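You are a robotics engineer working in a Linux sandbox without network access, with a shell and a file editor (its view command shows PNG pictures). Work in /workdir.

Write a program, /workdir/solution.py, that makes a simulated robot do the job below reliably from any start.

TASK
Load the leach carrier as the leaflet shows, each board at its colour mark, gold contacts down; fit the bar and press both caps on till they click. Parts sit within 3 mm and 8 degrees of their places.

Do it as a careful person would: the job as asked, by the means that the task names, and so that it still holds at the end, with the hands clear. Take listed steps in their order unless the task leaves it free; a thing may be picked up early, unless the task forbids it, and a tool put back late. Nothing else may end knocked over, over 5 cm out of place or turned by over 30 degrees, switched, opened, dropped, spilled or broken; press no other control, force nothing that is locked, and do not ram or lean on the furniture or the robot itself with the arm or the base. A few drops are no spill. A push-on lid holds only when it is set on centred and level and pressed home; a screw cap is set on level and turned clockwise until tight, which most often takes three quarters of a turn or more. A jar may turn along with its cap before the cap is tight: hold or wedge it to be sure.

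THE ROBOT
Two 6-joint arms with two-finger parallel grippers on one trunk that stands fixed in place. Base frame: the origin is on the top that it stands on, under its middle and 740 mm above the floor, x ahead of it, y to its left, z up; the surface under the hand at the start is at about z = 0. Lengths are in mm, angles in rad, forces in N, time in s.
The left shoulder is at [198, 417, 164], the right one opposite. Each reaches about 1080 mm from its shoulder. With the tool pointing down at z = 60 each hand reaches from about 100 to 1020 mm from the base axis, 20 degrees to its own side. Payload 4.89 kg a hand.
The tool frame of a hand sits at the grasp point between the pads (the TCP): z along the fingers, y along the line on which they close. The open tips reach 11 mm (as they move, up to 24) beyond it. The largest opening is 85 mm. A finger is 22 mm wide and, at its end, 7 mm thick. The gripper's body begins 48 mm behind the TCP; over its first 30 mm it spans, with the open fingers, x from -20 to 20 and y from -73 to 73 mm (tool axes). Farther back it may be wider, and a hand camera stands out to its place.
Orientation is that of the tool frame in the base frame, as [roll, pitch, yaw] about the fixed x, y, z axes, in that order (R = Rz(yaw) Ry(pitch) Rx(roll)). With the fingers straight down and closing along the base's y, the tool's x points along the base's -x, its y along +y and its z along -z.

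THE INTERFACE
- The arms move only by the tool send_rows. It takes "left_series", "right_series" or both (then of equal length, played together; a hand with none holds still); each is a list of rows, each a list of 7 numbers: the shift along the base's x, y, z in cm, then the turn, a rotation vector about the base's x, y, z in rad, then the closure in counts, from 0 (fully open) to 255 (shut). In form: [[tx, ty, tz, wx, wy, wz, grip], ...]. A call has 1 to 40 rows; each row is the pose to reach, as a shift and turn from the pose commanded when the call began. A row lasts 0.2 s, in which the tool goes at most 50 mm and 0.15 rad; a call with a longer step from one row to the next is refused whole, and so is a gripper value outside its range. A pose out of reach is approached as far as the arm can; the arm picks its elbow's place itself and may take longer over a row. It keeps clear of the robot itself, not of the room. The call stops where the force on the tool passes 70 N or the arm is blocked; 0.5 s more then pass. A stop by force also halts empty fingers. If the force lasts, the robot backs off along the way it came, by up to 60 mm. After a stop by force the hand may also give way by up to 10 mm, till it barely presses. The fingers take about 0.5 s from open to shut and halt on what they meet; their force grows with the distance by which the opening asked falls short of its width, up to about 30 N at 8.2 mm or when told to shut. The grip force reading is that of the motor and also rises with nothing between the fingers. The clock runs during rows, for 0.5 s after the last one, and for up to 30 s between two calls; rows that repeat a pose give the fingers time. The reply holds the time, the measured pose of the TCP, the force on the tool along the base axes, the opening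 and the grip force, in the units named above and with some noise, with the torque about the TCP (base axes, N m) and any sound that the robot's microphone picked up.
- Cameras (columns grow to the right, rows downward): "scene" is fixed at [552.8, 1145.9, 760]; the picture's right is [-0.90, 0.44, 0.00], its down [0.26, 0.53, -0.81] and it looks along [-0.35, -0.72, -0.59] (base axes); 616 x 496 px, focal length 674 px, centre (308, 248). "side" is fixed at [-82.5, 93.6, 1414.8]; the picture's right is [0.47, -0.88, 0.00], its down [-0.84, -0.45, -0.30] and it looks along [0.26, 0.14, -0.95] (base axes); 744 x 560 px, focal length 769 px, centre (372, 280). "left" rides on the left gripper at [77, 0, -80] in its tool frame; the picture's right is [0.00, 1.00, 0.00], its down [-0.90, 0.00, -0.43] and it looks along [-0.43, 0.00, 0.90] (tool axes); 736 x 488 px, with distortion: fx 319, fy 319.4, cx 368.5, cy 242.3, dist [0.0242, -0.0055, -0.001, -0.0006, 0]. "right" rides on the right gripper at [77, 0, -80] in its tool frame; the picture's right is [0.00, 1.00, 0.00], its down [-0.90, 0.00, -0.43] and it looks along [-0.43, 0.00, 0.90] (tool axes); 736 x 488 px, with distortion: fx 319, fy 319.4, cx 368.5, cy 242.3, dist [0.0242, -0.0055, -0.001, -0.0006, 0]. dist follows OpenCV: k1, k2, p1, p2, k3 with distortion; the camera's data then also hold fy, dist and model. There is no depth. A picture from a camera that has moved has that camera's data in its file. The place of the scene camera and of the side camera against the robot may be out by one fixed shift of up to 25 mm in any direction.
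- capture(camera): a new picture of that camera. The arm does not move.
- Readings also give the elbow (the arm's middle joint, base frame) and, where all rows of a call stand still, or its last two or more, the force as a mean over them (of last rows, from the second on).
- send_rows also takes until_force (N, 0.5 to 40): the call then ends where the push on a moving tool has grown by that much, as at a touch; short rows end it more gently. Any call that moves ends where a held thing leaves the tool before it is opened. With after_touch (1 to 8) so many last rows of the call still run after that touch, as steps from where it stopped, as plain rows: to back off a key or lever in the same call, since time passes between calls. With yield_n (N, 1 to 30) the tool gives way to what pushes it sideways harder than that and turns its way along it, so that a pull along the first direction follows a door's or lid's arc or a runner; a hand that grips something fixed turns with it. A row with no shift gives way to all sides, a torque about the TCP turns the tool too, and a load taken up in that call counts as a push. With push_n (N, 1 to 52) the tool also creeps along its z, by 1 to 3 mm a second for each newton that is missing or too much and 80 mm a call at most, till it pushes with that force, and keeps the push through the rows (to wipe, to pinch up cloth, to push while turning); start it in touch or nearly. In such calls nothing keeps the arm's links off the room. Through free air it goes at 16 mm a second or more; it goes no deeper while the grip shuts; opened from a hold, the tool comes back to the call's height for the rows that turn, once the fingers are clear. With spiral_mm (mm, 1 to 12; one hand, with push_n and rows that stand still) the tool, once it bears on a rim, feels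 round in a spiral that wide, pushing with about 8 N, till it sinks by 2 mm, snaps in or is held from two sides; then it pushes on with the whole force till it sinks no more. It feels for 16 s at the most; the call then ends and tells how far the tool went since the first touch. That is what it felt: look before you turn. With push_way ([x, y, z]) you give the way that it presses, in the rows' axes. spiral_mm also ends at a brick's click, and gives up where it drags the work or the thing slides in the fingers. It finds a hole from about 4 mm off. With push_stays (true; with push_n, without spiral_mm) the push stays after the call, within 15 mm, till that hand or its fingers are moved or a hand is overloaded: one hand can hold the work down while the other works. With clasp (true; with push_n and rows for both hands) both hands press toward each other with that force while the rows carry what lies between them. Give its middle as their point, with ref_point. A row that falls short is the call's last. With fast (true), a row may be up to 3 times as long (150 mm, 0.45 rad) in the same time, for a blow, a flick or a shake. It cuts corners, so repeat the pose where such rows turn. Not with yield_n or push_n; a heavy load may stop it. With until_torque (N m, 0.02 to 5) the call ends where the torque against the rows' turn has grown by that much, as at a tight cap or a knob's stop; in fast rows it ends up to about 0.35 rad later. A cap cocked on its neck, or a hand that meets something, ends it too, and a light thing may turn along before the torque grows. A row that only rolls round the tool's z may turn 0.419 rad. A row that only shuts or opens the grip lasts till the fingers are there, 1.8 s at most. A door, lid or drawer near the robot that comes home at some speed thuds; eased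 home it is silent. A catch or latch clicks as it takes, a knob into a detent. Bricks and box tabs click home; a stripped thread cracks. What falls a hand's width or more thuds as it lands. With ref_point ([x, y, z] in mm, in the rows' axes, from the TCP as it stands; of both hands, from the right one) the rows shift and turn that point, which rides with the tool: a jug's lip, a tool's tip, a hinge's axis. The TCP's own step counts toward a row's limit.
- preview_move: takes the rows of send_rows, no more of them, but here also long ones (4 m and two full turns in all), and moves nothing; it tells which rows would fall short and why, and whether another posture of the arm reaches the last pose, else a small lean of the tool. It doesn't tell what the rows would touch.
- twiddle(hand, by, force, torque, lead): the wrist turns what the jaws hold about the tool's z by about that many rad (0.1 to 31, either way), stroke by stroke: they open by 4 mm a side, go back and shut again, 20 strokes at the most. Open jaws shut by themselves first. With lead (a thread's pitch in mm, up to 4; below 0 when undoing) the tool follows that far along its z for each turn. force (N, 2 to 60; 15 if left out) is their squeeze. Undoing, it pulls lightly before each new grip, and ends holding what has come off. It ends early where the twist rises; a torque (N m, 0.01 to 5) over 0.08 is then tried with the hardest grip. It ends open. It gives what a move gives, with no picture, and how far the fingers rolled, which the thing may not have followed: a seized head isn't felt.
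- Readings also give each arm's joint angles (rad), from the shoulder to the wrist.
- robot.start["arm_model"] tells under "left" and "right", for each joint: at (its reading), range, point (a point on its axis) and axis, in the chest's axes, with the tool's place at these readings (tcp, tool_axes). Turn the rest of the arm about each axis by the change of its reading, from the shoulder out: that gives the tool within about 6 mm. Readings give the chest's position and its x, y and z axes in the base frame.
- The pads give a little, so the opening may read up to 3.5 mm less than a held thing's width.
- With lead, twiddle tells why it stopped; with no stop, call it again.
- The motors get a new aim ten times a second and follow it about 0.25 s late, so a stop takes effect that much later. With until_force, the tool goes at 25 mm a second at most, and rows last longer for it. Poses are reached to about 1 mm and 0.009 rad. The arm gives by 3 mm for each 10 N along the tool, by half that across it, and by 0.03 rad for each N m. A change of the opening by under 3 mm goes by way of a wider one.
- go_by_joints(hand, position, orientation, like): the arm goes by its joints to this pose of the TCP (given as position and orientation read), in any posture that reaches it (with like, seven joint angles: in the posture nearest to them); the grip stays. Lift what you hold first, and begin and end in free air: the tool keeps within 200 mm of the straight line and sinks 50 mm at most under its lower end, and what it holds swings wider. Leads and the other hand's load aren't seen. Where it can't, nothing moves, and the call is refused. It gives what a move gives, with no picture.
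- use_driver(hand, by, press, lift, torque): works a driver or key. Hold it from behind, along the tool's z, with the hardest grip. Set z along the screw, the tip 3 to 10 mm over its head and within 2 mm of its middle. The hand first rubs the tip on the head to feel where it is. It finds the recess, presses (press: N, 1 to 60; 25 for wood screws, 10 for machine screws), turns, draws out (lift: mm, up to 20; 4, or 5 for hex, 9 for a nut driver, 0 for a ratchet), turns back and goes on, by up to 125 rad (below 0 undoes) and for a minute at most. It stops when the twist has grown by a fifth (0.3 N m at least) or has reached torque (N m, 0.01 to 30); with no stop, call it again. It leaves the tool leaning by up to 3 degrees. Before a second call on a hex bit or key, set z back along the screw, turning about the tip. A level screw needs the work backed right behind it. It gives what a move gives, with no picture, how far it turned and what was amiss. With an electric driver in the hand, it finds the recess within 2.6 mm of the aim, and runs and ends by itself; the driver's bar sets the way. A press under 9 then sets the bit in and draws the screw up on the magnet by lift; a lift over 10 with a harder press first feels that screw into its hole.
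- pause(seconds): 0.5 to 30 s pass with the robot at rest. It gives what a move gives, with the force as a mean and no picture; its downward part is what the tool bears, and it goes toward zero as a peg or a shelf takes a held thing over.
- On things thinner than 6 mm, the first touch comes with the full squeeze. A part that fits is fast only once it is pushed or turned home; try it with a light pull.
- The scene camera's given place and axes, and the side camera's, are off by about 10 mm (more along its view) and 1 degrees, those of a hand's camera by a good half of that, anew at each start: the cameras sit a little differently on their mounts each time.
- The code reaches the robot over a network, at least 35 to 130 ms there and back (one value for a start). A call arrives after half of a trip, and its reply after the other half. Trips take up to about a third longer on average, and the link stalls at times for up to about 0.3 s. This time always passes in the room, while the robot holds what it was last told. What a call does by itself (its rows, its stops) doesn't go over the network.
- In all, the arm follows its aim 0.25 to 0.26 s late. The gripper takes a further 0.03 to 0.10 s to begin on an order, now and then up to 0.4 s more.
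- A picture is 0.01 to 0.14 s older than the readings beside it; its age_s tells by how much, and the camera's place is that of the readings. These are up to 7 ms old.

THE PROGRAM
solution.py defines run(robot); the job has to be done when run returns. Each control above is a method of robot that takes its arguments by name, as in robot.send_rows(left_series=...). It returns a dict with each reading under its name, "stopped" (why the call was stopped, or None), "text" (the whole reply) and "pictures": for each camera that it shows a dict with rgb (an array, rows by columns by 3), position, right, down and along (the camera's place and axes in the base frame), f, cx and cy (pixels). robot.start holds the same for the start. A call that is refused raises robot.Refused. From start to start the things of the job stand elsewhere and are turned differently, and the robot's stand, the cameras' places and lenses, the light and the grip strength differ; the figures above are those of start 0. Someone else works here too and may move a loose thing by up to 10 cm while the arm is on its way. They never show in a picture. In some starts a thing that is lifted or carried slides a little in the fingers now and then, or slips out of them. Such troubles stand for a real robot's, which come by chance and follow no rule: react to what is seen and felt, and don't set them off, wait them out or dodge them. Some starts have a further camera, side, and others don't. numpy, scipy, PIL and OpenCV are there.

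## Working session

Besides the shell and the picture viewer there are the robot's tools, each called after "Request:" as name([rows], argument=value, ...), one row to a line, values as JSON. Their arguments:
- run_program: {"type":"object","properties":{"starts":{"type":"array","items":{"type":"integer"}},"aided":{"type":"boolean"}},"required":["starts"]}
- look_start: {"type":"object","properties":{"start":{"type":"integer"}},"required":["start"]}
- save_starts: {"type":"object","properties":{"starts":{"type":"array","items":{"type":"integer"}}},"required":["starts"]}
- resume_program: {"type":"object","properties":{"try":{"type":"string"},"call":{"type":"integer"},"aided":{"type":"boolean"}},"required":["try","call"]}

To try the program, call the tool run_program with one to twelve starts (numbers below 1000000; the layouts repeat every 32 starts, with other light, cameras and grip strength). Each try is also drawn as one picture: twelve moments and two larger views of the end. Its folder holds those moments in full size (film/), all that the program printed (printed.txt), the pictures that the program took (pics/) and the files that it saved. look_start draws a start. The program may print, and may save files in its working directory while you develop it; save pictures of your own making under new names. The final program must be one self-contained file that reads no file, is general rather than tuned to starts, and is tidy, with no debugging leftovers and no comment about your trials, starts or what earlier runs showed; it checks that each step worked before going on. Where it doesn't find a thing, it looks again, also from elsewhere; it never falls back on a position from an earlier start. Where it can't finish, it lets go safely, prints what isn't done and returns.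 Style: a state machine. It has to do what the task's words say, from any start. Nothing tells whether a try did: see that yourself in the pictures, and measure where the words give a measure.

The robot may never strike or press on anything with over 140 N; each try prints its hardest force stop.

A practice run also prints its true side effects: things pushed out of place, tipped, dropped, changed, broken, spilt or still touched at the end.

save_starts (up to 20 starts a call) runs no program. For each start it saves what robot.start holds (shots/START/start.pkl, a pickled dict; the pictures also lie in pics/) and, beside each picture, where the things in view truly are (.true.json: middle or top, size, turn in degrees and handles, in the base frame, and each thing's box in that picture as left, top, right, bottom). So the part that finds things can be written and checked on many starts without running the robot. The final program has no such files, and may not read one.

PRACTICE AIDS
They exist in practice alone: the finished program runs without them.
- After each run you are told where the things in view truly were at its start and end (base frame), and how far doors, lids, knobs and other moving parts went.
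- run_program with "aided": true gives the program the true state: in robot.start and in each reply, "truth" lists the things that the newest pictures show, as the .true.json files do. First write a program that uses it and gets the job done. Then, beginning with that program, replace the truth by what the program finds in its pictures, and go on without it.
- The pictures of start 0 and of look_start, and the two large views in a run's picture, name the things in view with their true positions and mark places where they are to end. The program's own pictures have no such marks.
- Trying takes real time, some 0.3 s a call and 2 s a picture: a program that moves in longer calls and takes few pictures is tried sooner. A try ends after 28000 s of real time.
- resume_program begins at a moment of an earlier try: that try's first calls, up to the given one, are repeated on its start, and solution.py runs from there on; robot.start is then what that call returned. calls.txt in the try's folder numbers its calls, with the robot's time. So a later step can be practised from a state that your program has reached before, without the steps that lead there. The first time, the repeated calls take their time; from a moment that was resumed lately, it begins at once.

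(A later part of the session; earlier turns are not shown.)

View /workdir/v/a.png

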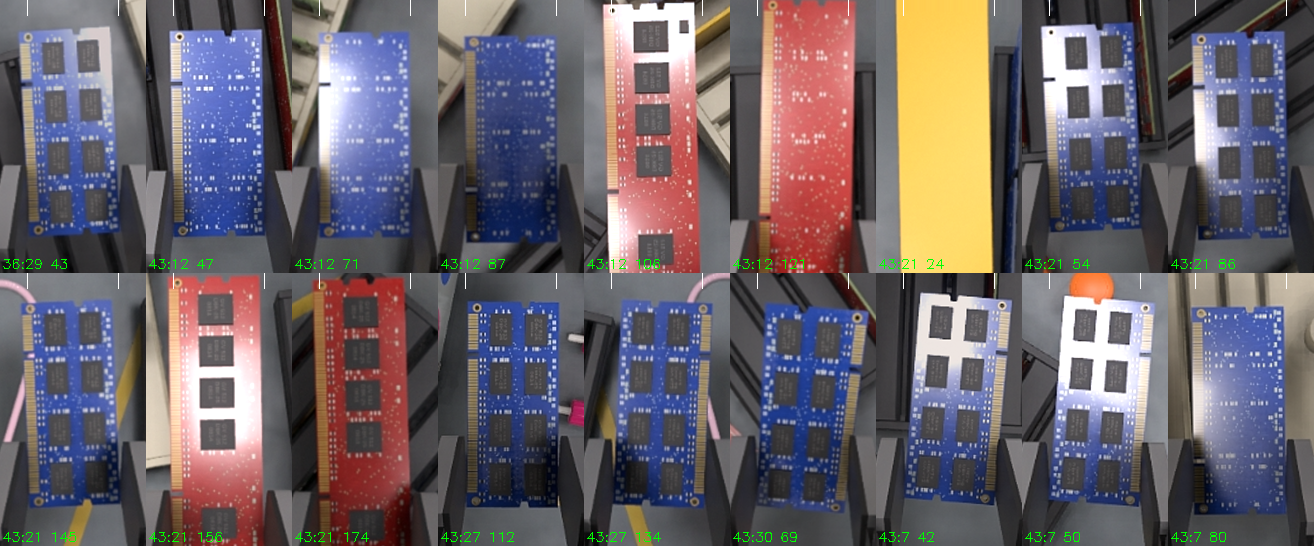

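```bash
cd /workdir && ls && wc -l src/*.py && cat build.py && cat ed.py
```

```text
ba.py
build.py
dev_tail.py
devlib.py
e1.py
e10.py
e11.py
e12.py
e2.py
e3.py
e4.py
e5.py
e6.py
e7.py
e8.py
e9.py
ed.py
exp.py
geo.py
lg.py
m1.py
m2.py
meas.py
meas2.py
meas3.py
meas4.py
mont.py
off.py
pics
r1.py
rc.py
res.py
runs
shots
show.py
slides.py
slips.py
sm.py
solution.py
src
src_old19
src_old36
src_old41
start0
summ.py
survey.py
survey2.py
t1.py
t10.py
t11.py
t12.py
t13.py
t14.py
t15.py
t16.sh
t17.py
t18.py
t19.py
t2.py
t20.py
t21.py
t22.py
t23.py
t24.py
t25.py
t26.py
t3.py
t4.py
t5.py
t6.py
t7.py
t8.py
t9.py
top.py
truths.json
v
vw.py
x1.npy
   280 src/p1_geometry.py
   366 src/p2_vision.py
   459 src/p3_parts.py
   264 src/p4_hand.py
   164 src/p5_grasps.py
   828 src/p6_job.py
  2361 total
import glob,sys,re
s=''.join(open(f).read() for f in sorted(glob.glob('/workdir/src/p*.py')))
if 'final' in sys.argv:
    s=''.join(l for l in s.splitlines(True) if not l.rstrip().endswith('#DBG'))
    assert 'trace_log' not in s and 'checkpoint' not in s
else:
    s+=open('/workdir/dev_tail.py').read()
    for a in sys.argv[1:]: s+='\n'+open(a).read()
compile(s,'solution.py','exec')
open('/workdir/solution.py','w').write(s); print(len(s.splitlines()),'lines')
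def sub(f,a,b):
    s=open(f).read(); assert s.count(a)==1,(f,a,s.count(a)); open(f,'w').write(s.replace(a,b))
Y,V,P,H,G,J=['/workdir/src/'+n for n in('p1_geometry.py','p2_vision.py','p3_parts.py','p4_hand.py','p5_grasps.py','p6_job.py')]
```

```bash
cd /workdir && cat src/p1_geometry.py
```

```text
"""Loads the leach carrier: dividers, boards, clamp bar and caps, in the leaflet's order.

Everything is found with the two hand cameras, which are first calibrated on the carrier.
Lengths are in mm and angles in rad; a pose is a 4 x 4 matrix in the base frame.
"""
import itertools
from collections import Counter
from contextlib import suppress
from dataclasses import dataclass, field
from enum import Enum, auto

import cv2
import numpy as np
from scipy.optimize import least_squares
from scipy.spatial.transform import Rotation

# The carrier and the racks are trays with like slots. A tray's x runs across its slots and its y
# along them; the carrier's x points to its red end.
TRAY_TOP = 17.0
TRAY_HALF_WIDTH = 74.9
SLOT_HALF_MOUTH = 3.35
STOP_TOP = 14.0
SLOT_FLOOR = 8.0
CARRIER_PITCH = 20.0
CARRIER_HALF_LENGTH = 141.0
RACK_PITCH = 22.0
POST_X = 128.0
POST_SHOULDER = 39.0
PIN_TOP = 58.0

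# A board's frame lies in the middle of its top edge, with x along it and y toward its chips.
BOARD_HEIGHT = 30.0
CONTACTS_HEIGHT = 4.0
BOARD_TOP = SLOT_FLOOR + BOARD_HEIGHT
BOARD_LENGTH = {"yellow": 140.0, "green": 133.35, "blue": 67.6, "red": 133.35}
HALF_SLOT_Y = 35.9
LOADING_ORDER = ("yellow", "green", "blue", "red")
SLOT_COLOURS = 3 * ["green"] + ["yellow"] + 3 * ["blue"] + ["yellow"] + 3 * ["red"]

BAR_HALF_LENGTH = 142.5
BAR_HALF_WIDTH = 15.0
BAR_THICKNESS = 8.0
BAR_HOLE_RADIUS = 4.8
HANDLE_TOP = 48.0
HANDLE_WIDTH = 14.0
# The plate, the handle and its legs, each as its middle and its half size in the bar's frame.
BAR_BLOCKS = np.array([((0, 0, 4), (142.5, 15, 4)), ((0, 0, 42), (55, 7, 6)), ((-49, 0, 22), (6, 7, 14)), ((49, 0, 22), (6, 7, 14))])
CAP_RADIUS = 11.0
CAP_HEIGHT = 16.0

# The robot.
ARM_BASE = {"left": np.array([60.0, 420.0]), "right": np.array([60.0, -420.0])}
MAST = np.array([0.0, 0.0])
SHOULDER_HEIGHT = 164.0
WRIST_OFFSET = 127.0
WRIST_LENGTH = 242.0
CAMERA_LEAN = 0.445
FULL_GAP = 85.0
BENCH_GREY = np.array([108.0, 111.0, 115.0])
BENCH_MIDDLE = np.array([270.0, 130.0, 0.0])
WORK_AREA = ((20.0, 620.0), (-400.0, 660.0))
CAP_AREA = ((-20.0, 720.0), (-460.0, 720.0))


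class Trouble(Exception):
    """A step did not work out."""


def pose(x=0.0, y=0.0, z=0.0, yaw=0.0, pitch=0.0, roll=0.0):
    result = np.eye(4)
    result[:3, :3] = Rotation.from_euler("xyz", [roll, pitch, yaw]).as_matrix()
    result[:3, 3] = x, y, z
    return result


def twist(vector):
    """The pose for a rotation vector followed by a shift."""
    result = np.eye(4)
    result[:3, :3] = Rotation.from_rotvec(vector[:3]).as_matrix()
    result[:3, 3] = vector[3:]
    return result


def shifted(frame, shift):
    result = frame.copy()
    result[:3, 3] += shift
    return result


def raised(frame, height):
    return shifted(frame, (0.0, 0.0, height))


def inverse(frame):
    return np.linalg.inv(frame)


def apply(frame, points):
    return np.asarray(points, float) @ frame[:3, :3].T + frame[:3, 3]


def turn_between(start, end):
    return Rotation.from_matrix(end[:3, :3] @ start[:3, :3].T).as_rotvec()


def heading(frame):
    """The yaw of a frame, read from its y axis."""
    return np.arctan2(-frame[0, 1], frame[1, 1])


def wrap(angle):
    return (angle + np.pi) % (2 * np.pi) - np.pi


def distance(a, b):
    return float(np.linalg.norm(np.asarray(a)[:2] - np.asarray(b)[:2]))


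def lattice(xs, ys, zs):
    """All points with these coordinates, as an n x 3 array."""
    return np.stack(np.meshgrid(xs, ys, zs, indexing="ij"), -1).reshape(-1, 3).astype(float)


def circle(count):
    angles = np.arange(count) * 2 * np.pi / count
    return np.stack([np.cos(angles), np.sin(angles), np.zeros(count)], 1)


FINGERS_DOWN = pose(yaw=np.pi, roll=np.pi)
HALF_TURN = pose(yaw=np.pi)
CAMERA_ON_TOOL = pose(77.0, 0.0, -80.0, pitch=-CAMERA_LEAN) @ pose(yaw=np.pi / 2)


def tool_pose(x, y, z, yaw=0.0, pitch=0.0):
    """A tool pointing down, its camera behind it as seen along yaw."""
    return pose(x, y, z, yaw, pitch) @ FINGERS_DOWN


def tip_reach(gap):
    """How far the fingertips stand beyond the TCP at this opening."""
    return 24.0 - 13.0 * (max(gap, 0.0) / FULL_GAP) ** 2.5


FINGERTIPS = (0.0, 0.0, tip_reach(0.0))


def lowest_tip(tool):
    """The level of the lowest corner of the shut fingertips."""
    return apply(tool, np.add(FINGERTIPS, [(-11, 0, 0), (11, 0, 0)]))[:, 2].min()


@dataclass(eq=False)
class Berth:
    """The room for one board in a tray."""
    tray: "Tray"
    x: float
    y: float
    colour: str
    chips: int = 1
    filled: bool = False

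    @property
    def length(self):
        return BOARD_LENGTH[self.colour]

    @property
    def frame(self):
        return self.tray.frame @ pose(self.x, self.y, BOARD_TOP, -self.chips * np.pi / 2)


@dataclass(eq=False)
class Stray:
    """A board that is in no berth, at the frame where it was last known to be."""
    colour: str
    frame: np.ndarray

    @property
    def length(self):
        return BOARD_LENGTH[self.colour]

    @property
    def centre(self):
        return apply(self.frame, (0.0, 0.0, -BOARD_HEIGHT / 2))


@dataclass(eq=False)
class Tray:
    frame: np.ndarray
    slots: int
    is_carrier: bool = False
    berths: list = field(default_factory=list)
    bar_fitted: bool = False

    @property
    def pitch(self):
        return CARRIER_PITCH if self.is_carrier else RACK_PITCH

    @property
    def slot_xs(self):
        return (np.arange(self.slots) - (self.slots - 1) / 2) * self.pitch

    @property
    def half_length(self):
        return CARRIER_HALF_LENGTH if self.is_carrier else self.slots * RACK_PITCH / 2

    @property
    def centre(self):
        return self.frame[:3, 3]

    def covers(self, points, margin=0.0):
        local = np.abs(apply(inverse(self.frame), points))
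        return (local[..., 0] < self.half_length + margin) & (local[..., 1] < TRAY_HALF_WIDTH + margin)

    def blocks(self, lean=0.0):
        """What stands on the tray, as boxes (lowest corner, highest corner) in its frame."""
        boxes = [((b.x - 2 - lean, b.y - b.length / 2 - 1, TRAY_TOP), (b.x + 2 + lean, b.y + b.length / 2 + 1, BOARD_TOP))
                 for b in self.berths if b.filled]
        if self.is_carrier:
            boxes += [((x - 12, -12, TRAY_TOP), (x + 12, 12, PIN_TOP + 6)) for x in (-POST_X, POST_X)]
        if self.bar_fitted:
            boxes += [((-145, -17, POST_SHOULDER), (145, 17, POST_SHOULDER + BAR_THICKNESS)),
                      ((-57, -8, POST_SHOULDER), (57, 8, POST_SHOULDER + HANDLE_TOP))]
        return boxes

    def in_sight(self, eye, points):
        """Which points nothing on the tray hides from the eye, all in the tray's frame."""
        clear = np.ones(len(points), bool)
        rays = eye - points
        rays[np.abs(rays) < 1e-6] = 1e-6
        for low, high in self.blocks(lean=2.0):
            a, b = (np.array(low) - points) / rays, (np.array(high) - points) / rays
            enter, leave = np.minimum(a, b).max(1), np.maximum(a, b).min(1)
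            clear &= (enter > leave) | (leave <= 0)
        return clear

    def hides(self, eye, point):
        return not self.in_sight(apply(inverse(self.frame), eye), apply(inverse(self.frame), [point]))[0]


def ground_level(points, trays):
    return TRAY_TOP * np.any([tray.covers(points) for tray in trays], 0)


def highest_support(points, trays):
    """The highest level that something near each point offers to a thing that lies across the trays."""
    level = ground_level(points, trays)
    for tray in trays:
        local = apply(inverse(tray.frame), points)[..., None, :2]
        boxes = np.reshape(tray.blocks(), (-1, 2, 3))
        near = np.all((local > boxes[:, 0, :2] - 10) & (local < boxes[:, 1, :2] + 10), -1)
        level = np.maximum(level, np.max(near * boxes[:, 1, 2], -1, initial=0.0))
    return level


def obstructed(points, trays):
    """Whether any of these points lies in the bench, in a tray or in what stands on one."""
    for tray in trays:
        local = apply(inverse(tray.frame), points)
        if any(np.all((local > low) & (local < high), 1).any() for low, high in tray.blocks()):
            return True
    return bool(np.any(points[:, 2] < ground_level(points, trays)))


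def fingers_fit(tool, gap, trays):
    """Whether there is room for both fingers at this opening."""
    points = [lattice(np.linspace(-11, 11, 8), side * (gap / 2 + np.linspace(0, min(7 + 1.2 * up, 10 + 0.45 * up), 9)),
                      [tip_reach(gap) - up]) for side in (-1, 1) for up in (1, 4, 8, 14, 20, 30, 42)]
    return not obstructed(apply(tool, np.concatenate(points)), trays)


def berths_of(tray, x, colour):
    ys = (-HALF_SLOT_Y, HALF_SLOT_Y) if colour == "blue" else (0.0,)
    return [Berth(tray, x, y, colour) for y in ys]


def new_carrier(frame):
    carrier = Tray(frame, len(SLOT_COLOURS), is_carrier=True)
    for x, colour in zip(carrier.slot_xs, SLOT_COLOURS):
        carrier.berths += berths_of(carrier, x, colour)
    return carrier
```

```bash
cd /workdir && cat src/p2_vision.py
```

```text
# ---------------------------------------------------------------------------------------------
# Cameras and edge fitting

class View:
    """A picture from a hand camera. mount is the camera's measured error against the place that it reports."""

    def __init__(self, picture, tool, gap, mount=None, gains=1.0):
        self.lens, self.tool, self.gap = picture, tool, gap
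        self.rgb = np.asarray(picture["rgb"], np.float32) * gains
        self.grey = self.rgb[..., :2].mean(2)
        self.reported = pose(*picture["position"])
        self.reported[:3, :3] = Rotation.from_matrix(np.stack([picture[k] for k in ("right", "down", "along")], 1)).as_matrix()
        self.margin = 10.0 if mount is None else 3.0
        self.remount(np.zeros(6) if mount is None else mount)

    def remount(self, mount):
        self.frame = self.reported @ twist(mount)
        self.eye = self.frame[:3, 3]

    def project(self, points):
        local = (np.asarray(points, float) - self.eye) @ self.frame[:3, :3]
        depth = np.maximum(local[..., 2], 1e-3)
        x, y = np.clip(local[..., 0] / depth, -2, 2), np.clip(local[..., 1] / depth, -2, 2)
        k1, k2, p1, p2, k3 = self.lens.get("dist", np.zeros(5))
        r2 = x * x + y * y
        gain = 1 + r2 * (k1 + r2 * (k2 + r2 * k3))
        x, y = x * gain + 2 * p1 * x * y + p2 * (r2 + 2 * x * x), y * gain + p1 * (r2 + 2 * y * y) + 2 * p2 * x * y
        return np.stack([self.lens["cx"] + self.lens["f"] * x,
                         self.lens["cy"] + self.lens.get("fy", self.lens["f"]) * y], -1)

    def shows(self, points, border=6.0):
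        """Which points fall within the picture and are not behind the gripper."""
        to_tool = inverse(self.tool)
        eye, local = apply(to_tool, self.eye), apply(to_tool, points)
        tip, half, m = tip_reach(self.gap), self.gap / 2, self.margin
        pixels, size = self.project(points), np.array(self.grey.shape[::-1])
        seen = np.all((pixels > border) & (pixels < size - 1 - border), -1)
        for x in (13.0, 0.0, -13.0):
            share = (eye[0] - x) / np.maximum(eye[0] - local[..., 0], 1e-3)
            y = np.abs(eye[1] + share * (local[..., 1] - eye[1]))
            z = eye[2] + share * (local[..., 2] - eye[2])
            finger = (z < tip + m) & (y > half - m) & (y < half + 14 + m)
            linkage = (z < tip - 34 + m) & (y < half + 55 + m) & (y > half - 25 - m)
            seen &= (share > 1) | ~(finger | linkage | (z < -44 + m))
        return seen

    def sample(self, points, image=None):
        return read_pixels(self.rgb if image is None else image, self.project(points))


def read_pixels(image, pixels):
    """The image's values at an array of pixel places (n x 2 or n x m x 2)."""
    grid = pixels.astype(np.float32).reshape(pixels.shape[0], -1, 2)
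    values = cv2.remap(image, grid, None, cv2.INTER_CUBIC, borderMode=cv2.BORDER_REPLICATE)
    return values.reshape(pixels.shape[:-1] + image.shape[2:])


def unit(vectors):
    return vectors / np.maximum(np.linalg.norm(vectors, axis=-1, keepdims=True), 1e-9)


def chroma(rgb):
    return np.ptp(rgb, axis=-1)


def colour_masks(rgb, least_saturation=0.42):
    """For each colour of the job, which of these values have it."""
    hsv = cv2.cvtColor(np.clip(rgb, 0, 255).astype(np.float32).reshape(-1, 1, 3), cv2.COLOR_RGB2HSV)
    hue, saturation, value = (hsv[..., k].reshape(rgb.shape[:-1]) for k in range(3))
    vivid = (saturation > least_saturation) & (saturation * value > np.minimum(14, 50 * least_saturation))
    return {"yellow": vivid & (hue > 34) & (hue < 62) & (saturation > 0.55),
            "green": vivid & (hue > 85) & (hue < 175),
            "blue": vivid & (hue > 210) & (hue < 265),
            "red": vivid & ((hue > 340) | (hue < 22)) & (saturation > 0.27),
            "orange": vivid & (hue > 6) & (hue < 32) & (saturation > 0.55)}


@dataclass
class Edges:
    """Points on a thing's level edges, with normals toward the brighter side and a kind each."""
    points: np.ndarray
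    normals: np.ndarray
    kinds: np.ndarray

    @staticmethod
    def join(parts):
        """parts holds (points, normal or normals, kind)."""
        return Edges(np.concatenate([p for p, _, _ in parts]),
                     np.concatenate([np.broadcast_to(np.asarray(n, float), p.shape) for p, n, _ in parts]),
                     np.concatenate([np.full(len(p), kind) for p, _, kind in parts]))

    def __getitem__(self, chosen):
        return Edges(self.points[chosen], self.normals[chosen], self.kinds[chosen])


class Trace:
    """Where a view shows the edges that lie within reach (mm) of their expected places."""

    def __init__(self, view, frame, edges, reach):
        self.view = view
        edges = edges[view.shows(apply(frame, edges.points))]
        self.expected = edges.kinds
        self.edges, self.pixels, self.across, self.scale = edges, np.zeros((0, 2)), np.zeros((0, 2)), np.zeros(0)
        if len(edges.kinds):
            self._search(frame, reach)

    def _search(self, frame, reach):
        view, edges = self.view, self.edges
        pixels = view.project(apply(frame, edges.points))
        along = unit(view.project(apply(frame, edges.points + np.cross(edges.normals, (0, 0, 1.0)))) - pixels)
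        across = along[:, ::-1] * (-1, 1)
        scale = np.sum(across * (view.project(apply(frame, edges.points + edges.normals)) - pixels), 1)
        across, scale = across * np.sign(scale)[:, None], np.abs(scale)
        limit = np.clip(reach * scale, 2.0, 45.0)
        offsets = np.arange(-limit.max() - 1, limit.max() + 1.01, 0.25)
        lines = pixels[:, None] + offsets[None, :, None] * across[:, None]
        profile = np.mean([read_pixels(view.grey, lines + k * along[:, None]) for k in (-1.2, 0, 1.2)], 0)
        slope, offsets = profile[:, 6:] - profile[:, :-6], offsets[3:-3]
        inner = np.where(np.abs(offsets[1:-1]) <= limit[:, None], slope[:, 1:-1], 0)
        peaks = (inner >= slope[:, :-2]) & (inner > slope[:, 2:]) & (inner > 0.3 * inner.max(1, keepdims=True))
        # A slot's mouth is the outermost of the steps that lead down into the slot.
        outermost = peaks.shape[1] - np.argmax(peaks[:, ::-1], 1)
        best = np.where(edges.kinds == "slot", outermost, np.argmax(inner * peaks, 1) + 1)
        rows = np.arange(len(best))
        a, b, c = slope[rows, best - 1], slope[rows, best], slope[rows, best + 1]
        offset = offsets[best] + 0.25 * np.clip((a - c) / np.minimum(2 * (a - 2 * b + c), -1e-6), -1, 1)
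        found = peaks.any(1) & (b > 2.0 + 0.035 * np.abs(profile).max(1))
        self.edges, self.across, self.scale = edges[found], across[found], scale[found]
        self.pixels = (pixels + offset[:, None] * across)[found]

    def errors(self, frame):
        """How far (mm) each found edge lies from where this frame puts it."""
        return np.sum((self.view.project(apply(frame, self.edges.points)) - self.pixels) * self.across, 1) / self.scale

    def support(self, frame, kind, tolerance=0.8):
        """The number of points of this kind that agree with the frame, and their share."""
        agree = np.abs(self.errors(frame)) < np.maximum(tolerance, 0.8 / self.scale)
        count = int(np.sum(agree & (self.edges.kinds == kind)))
        return count, count / max(np.sum(self.expected == kind), 1)


def slid(frame, step):
    """The frame moved within its own xy plane; the turn is given as mm at 100 mm."""
    return frame @ pose(step[0], step[1], 0.0, step[2] / 100)


def fit_flat(trace, frame, softness):
    """The frame, slid and turned to match the trace best."""
    def errors(step):
        return np.r_[trace.errors(slid(frame, step)), 0.02 * step]
    return slid(frame, least_squares(errors, np.zeros(3), loss="cauchy", f_scale=softness).x)


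def fit_mount(traces, frame, mount, softness):
    """The flat frame and the camera's mounting error that match the traces best."""
    def errors(x):
        for trace in traces:
            trace.view.remount(x[3:] * scales)
        return np.concatenate([t.errors(slid(frame, x[:3])) for t in traces] + [0.02 * x[3:]])
    scales = np.array([0.002, 0.002, 0.002, 1.0, 1.0, 1.0])
    best = least_squares(errors, np.r_[np.zeros(3), mount / scales], loss="cauchy", f_scale=softness).x
    errors(best)
    return slid(frame, best[:3]), best[3:] * scales


class TopView:
    """A view redrawn as seen from above on the level z: rows run along x and columns along y."""

    def __init__(self, view, z, area=WORK_AREA, step=2.0):
        xs, ys = np.arange(*area[0], step), np.arange(*area[1], step)
        self.step, self.eye = step, view.eye
        self.points = lattice(xs, ys, [z]).reshape(len(xs), len(ys), 3)
        self.valid = view.shows(self.points, 2.0)
        for spot, radius in ((ARM_BASE["left"], 85), (ARM_BASE["right"], 85), (MAST, 55)):
            self.valid &= ~self.near(spot, radius)
        pixels_per_step = step * view.lens["f"] / (view.eye[2] - z)
        smooth = cv2.GaussianBlur(view.rgb, (0, 0), max(0.4 * pixels_per_step, 0.3))
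        self.rgb = np.clip(view.sample(self.points, smooth), 0, 255)

    def near(self, point, radius):
        return np.linalg.norm(self.points[..., :2] - point[:2], axis=-1) < radius

    def against_bench(self, level):
        """The logarithm of a level against that of the bench, which fills much of any view."""
        level = np.log(level + 10)
        return level - (np.median(level[self.valid]) if self.valid.any() else 0.0)

    def warmth(self):
        """How far the colour leans from the bench's toward the carrier's cream, even in the boards' shade."""
        lean = self.against_bench(self.rgb[..., :2].max(2)) - self.against_bench(self.rgb[..., 2])
        return np.clip(lean / 0.12, 0, 1)

    def darkness(self):
        return np.clip(-self.against_bench(self.rgb.min(2)) / 0.9, 0, 1)

    def bareness(self):
        """Where the view shows nothing but the grey bench."""
        level = self.rgb.max(2)
        grey = (chroma(self.rgb) < 4 + 0.2 * level) & (self.warmth() < 0.35)
        return self.valid & grey & (np.abs(self.against_bench(level) + 0.1) < 0.45)

    def places(self, points):
        """The rows and columns, with their fractions, in which points on any level appear."""
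        corner = self.points[0, 0]
        spread = (self.eye[2] - corner[2]) / (self.eye[2] - points[..., 2:])
        return (self.eye[:2] + (points[..., :2] - self.eye[:2]) * spread - corner[:2]) / self.step

    def cells(self, points):
        cells = np.clip(np.round(self.places(points)), 0, np.subtract(self.valid.shape, 1)).astype(np.int32)
        return cells[..., 0], cells[..., 1]

    def pick(self, layer, points):
        """The layer's values at these points, zero outside the view."""
        cells = (np.asarray(points)[:, 1::-1] - self.points[0, 0, 1::-1]) / self.step
        return cv2.remap(layer.astype(np.float32), cells[None].astype(np.float32), None, cv2.INTER_NEAREST)[0]

    def best_box(self, contrast, half_size, allowed):
        """The box around an allowed middle in which contrast stands out most on all sides: (score, frame)."""
        side = int(np.hypot(*self.valid.shape))
        length, width = (int(round(2 * h / self.step)) for h in half_size)
        rim = int(round(12 / self.step))
        layers = np.dstack([self.valid, contrast * self.valid, allowed]).astype(np.float32)

        def attempt(angle):
            warp = cv2.getRotationMatrix2D((self.valid.shape[1] / 2, self.valid.shape[0] / 2), np.degrees(angle), 1)
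            warp[:, 2] += (side - np.array(self.valid.shape[::-1])) / 2
            turned = cv2.warpAffine(layers, warp, (side, side))
            body = cv2.blur(turned[..., :2], (width, length))
            inside = body[..., 1] / np.maximum(body[..., 0], 1e-3)
            flanks = []
            for axis, size, span in ((0, (width, rim), length), (1, (rim, length), width)):
                strip = cv2.blur(turned[..., :2], size)
                level = np.where(strip[..., 0] > 0.15, strip[..., 1] / np.maximum(strip[..., 0], 1e-3), np.nan)
                for sign in (-1, 1):
                    flanks.append(np.nan_to_num(inside - np.roll(level, sign * (span + rim + 2) // 2, axis), nan=0.2))
            score = np.min(flanks, 0) + np.mean(flanks, 0)
            score[(body[..., 0] < 0.6) | (turned[..., 2] < 0.5)] = -9
            _, value, _, spot = cv2.minMaxLoc(score)
            column, row = cv2.invertAffineTransform(warp) @ (spot[0] - 0.5 * (1 - width % 2),
                                                             spot[1] - 0.5 * (1 - length % 2), 1)
            x, y = self.points[0, 0, :2] + self.step * np.array([row, column])
            return value, angle, pose(x, y, 0.0, -angle)

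        rough = max((attempt(a) for a in np.radians(np.arange(0, 180, 6))), key=lambda r: r[0])
        score, _, frame = max((attempt(rough[1] + a) for a in np.radians([-3, -1.5, 0, 1.5, 3])), key=lambda r: r[0])
        return score, frame


def around(point, radius):
    return (point[0] - radius, point[0] + radius), (point[1] - radius, point[1] + radius)


# ---------------------------------------------------------------------------------------------
# The carrier

def carrier_edges(carrier, frame, view, with_slots):
    """The edges of the carrier that the view can show if the carrier lies at this frame."""
    xs, ys = np.arange(-136.0, 137.0, 4.0), np.arange(-68.0, 69.0, 4.0)
    eye, parts = apply(inverse(frame), view.eye), []
    for s in (-1, 1):
        # The ends are bevelled: a steep view shows the bevel's foot, a flat one its top.
        steep = CARRIER_HALF_LENGTH - s * eye[0] < 0.6 * (eye[2] - TRAY_TOP)
        x, z = (CARRIER_HALF_LENGTH + 1.5, TRAY_TOP - 2.5) if steep else (CARRIER_HALF_LENGTH, TRAY_TOP)
        parts.append((lattice([s * x], ys, [z]), (-s, 0, 0), "red end" if s > 0 else "green end"))
        parts.append((lattice(xs, [s * TRAY_HALF_WIDTH], [TRAY_TOP]), (0, -s, 0), "rail"))
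        if with_slots:
            mouths = lattice(carrier.slot_xs + s * SLOT_HALF_MOUTH, np.linspace(-62, 62, 16), [TRAY_TOP])
            parts.append((mouths, (s, 0, 0), "slot"))
    edges = Edges.join(parts)
    return edges[carrier.in_sight(eye, edges.points)]


def carrier_is_confirmed(trace, frame, slot_share=0.55):
    """Whether enough edges are in view and all kinds agree with the frame, which a shift by a slot would not."""
    counts = {}
    for kind, least, tolerance in (("rail", 0.7, 0.8), ("red end", 0.4, 1.2), ("green end", 0.4, 1.2),
                                   ("slot", slot_share, 0.8)):
        counts[kind], share = trace.support(frame, kind, tolerance)
        if share < least and np.sum(trace.expected == kind) >= 10:
            return False
    return counts["rail"] >= 8 and (counts["slot"] >= 30 or counts["red end"] + counts["green end"] >= 12)


def fit_carrier(view, carrier, guess, reach=6.0):
    """The carrier's exact frame near the guess, or None if the view doesn't show it there."""
    frame = guess
    for span, with_slots, softness in ((reach, False, 1.5), (reach / 2, False, 0.7), (2.5, True, 0.5), (1.5, True, 0.25)):
        trace = Trace(view, frame, carrier_edges(carrier, frame, view, with_slots), span)
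        frame = fit_flat(trace, frame, softness)
    trace_log("fit", np.round(frame[:2, 3], 2), round(np.degrees(heading(frame)), 2), [(k, n, round(s, 2)) for k in ("rail", "red end", "green end", "slot") for n, s in [trace.support(frame, k)]])  #DBG
    near = distance(frame[:3, 3], guess[:3, 3]) < reach + 4
    return frame if near and carrier_is_confirmed(trace, frame) else None


def carrier_in_place(view, carrier, reach):
    """Whether the carrier's long sides are still within reach of where they were, as far as the view can tell."""
    trace = Trace(view, carrier.frame, carrier_edges(carrier, carrier.frame, view, False), reach)
    if np.sum(trace.expected == "rail") < 8:
        return True
    trace_log("in place", trace.support(fit_flat(trace, carrier.frame, 1.0), "rail", 1.0), np.sum(trace.expected == "rail"))  #DBG
    return trace.support(fit_flat(trace, carrier.frame, 1.0), "rail", 1.0)[1] > 0.5


def turned_like(frame, other):
    """The frame, turned by half a turn if that brings it nearer to the other."""
    return frame if frame[:3, 0] @ other[:3, 0] >= 0 else frame @ HALF_TURN


def spot_carrier(view, carrier, point, radius):
    """A rough frame for the carrier, its middle within radius of the point; or None."""
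    top = TopView(view, TRAY_TOP, around(point, radius + 180), 3.0)
    cream = cv2.morphologyEx(top.warmth() * top.valid, cv2.MORPH_CLOSE, np.ones((5, 5)))
    score, frame = top.best_box(cream, (CARRIER_HALF_LENGTH, TRAY_HALF_WIDTH), top.near(point, radius))
    trace_log("spot", round(score, 2), np.round(frame[:2, 3], 1), round(np.degrees(heading(frame)), 1))  #DBG
    return turned_like(frame, carrier.frame) if score > 0.4 else None


def mark_evidence(view, carrier):
    """Above zero if the marks on a side face show red toward the carrier's x, below zero if green."""
    eye = apply(inverse(carrier.frame), view.eye)
    if abs(eye[1]) < TRAY_HALF_WIDTH + 0.1 * eye[2]:
        return 0.0
    evidence = 0.0
    for x, colour in zip(carrier.slot_xs, SLOT_COLOURS):
        points = apply(carrier.frame, lattice(x + np.arange(-5.0, 6.0), [np.sign(eye[1]) * TRAY_HALF_WIDTH],
                                              np.arange(4.0, 14.0)))
        if colour in ("red", "green") and view.shows(points).all():
            masks = colour_masks(view.sample(points))
            evidence += np.sign(x) * (masks["red"].mean() - masks["green"].mean())
    return evidence


def calibrate_camera(views, carrier):
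    """The camera's mounting error and the carrier's frame from several views of it, or None."""
    def refine(group, frame, mount, stages):
        for span, with_slots, softness in stages:
            traces = [Trace(view, frame, carrier_edges(carrier, frame, view, with_slots), span) for view in group]
            frame, mount = fit_mount(traces, frame, mount, softness)
        return [trace for trace in traces if carrier_is_confirmed(trace, frame, 0.3)], frame, mount

    close = [(5, False, 1.0), (2.5, True, 0.5), (1.5, True, 0.3)]
    found = []
    for view in views:
        rough = spot_carrier(view, carrier, carrier.centre, 45)
        if rough is not None:
            found += refine([view], rough, np.zeros(6), [(15, False, 2.5)] + close)[0]
    if not found:
        return None
    frame, mount = carrier.frame, np.zeros(6)
    for softness in (20.0, 3.0, 0.5):
        frame, mount = fit_mount(found, frame, mount, softness)
    for view in views:
        view.remount(mount)
    confirmed, frame, mount = refine(views, frame, mount, [(8, False, 1.0)] + close)
    trace_log("calibrated", len(found), len(confirmed), np.round(mount, 4).tolist(), np.round(frame[:2, 3], 2), round(np.degrees(heading(frame)), 2), [round(np.median(np.abs(t.errors(frame))), 2) for t in confirmed])  #DBG
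    return (mount, frame) if len(confirmed) >= 3 else None


def white_balance(views, carrier):
    """Gains for the three channels that give the bench round the carrier its usual grey."""
    ring = apply(carrier.frame, lattice(np.arange(-200.0, 201, 8), np.arange(-140.0, 141, 8), [0.0]))
    ring = ring[~carrier.covers(ring, 15.0)]
    values = np.concatenate([view.sample(ring[view.shows(ring)]) for view in views])
    return (BENCH_GREY / np.median(values, 0)).astype(np.float32)
```

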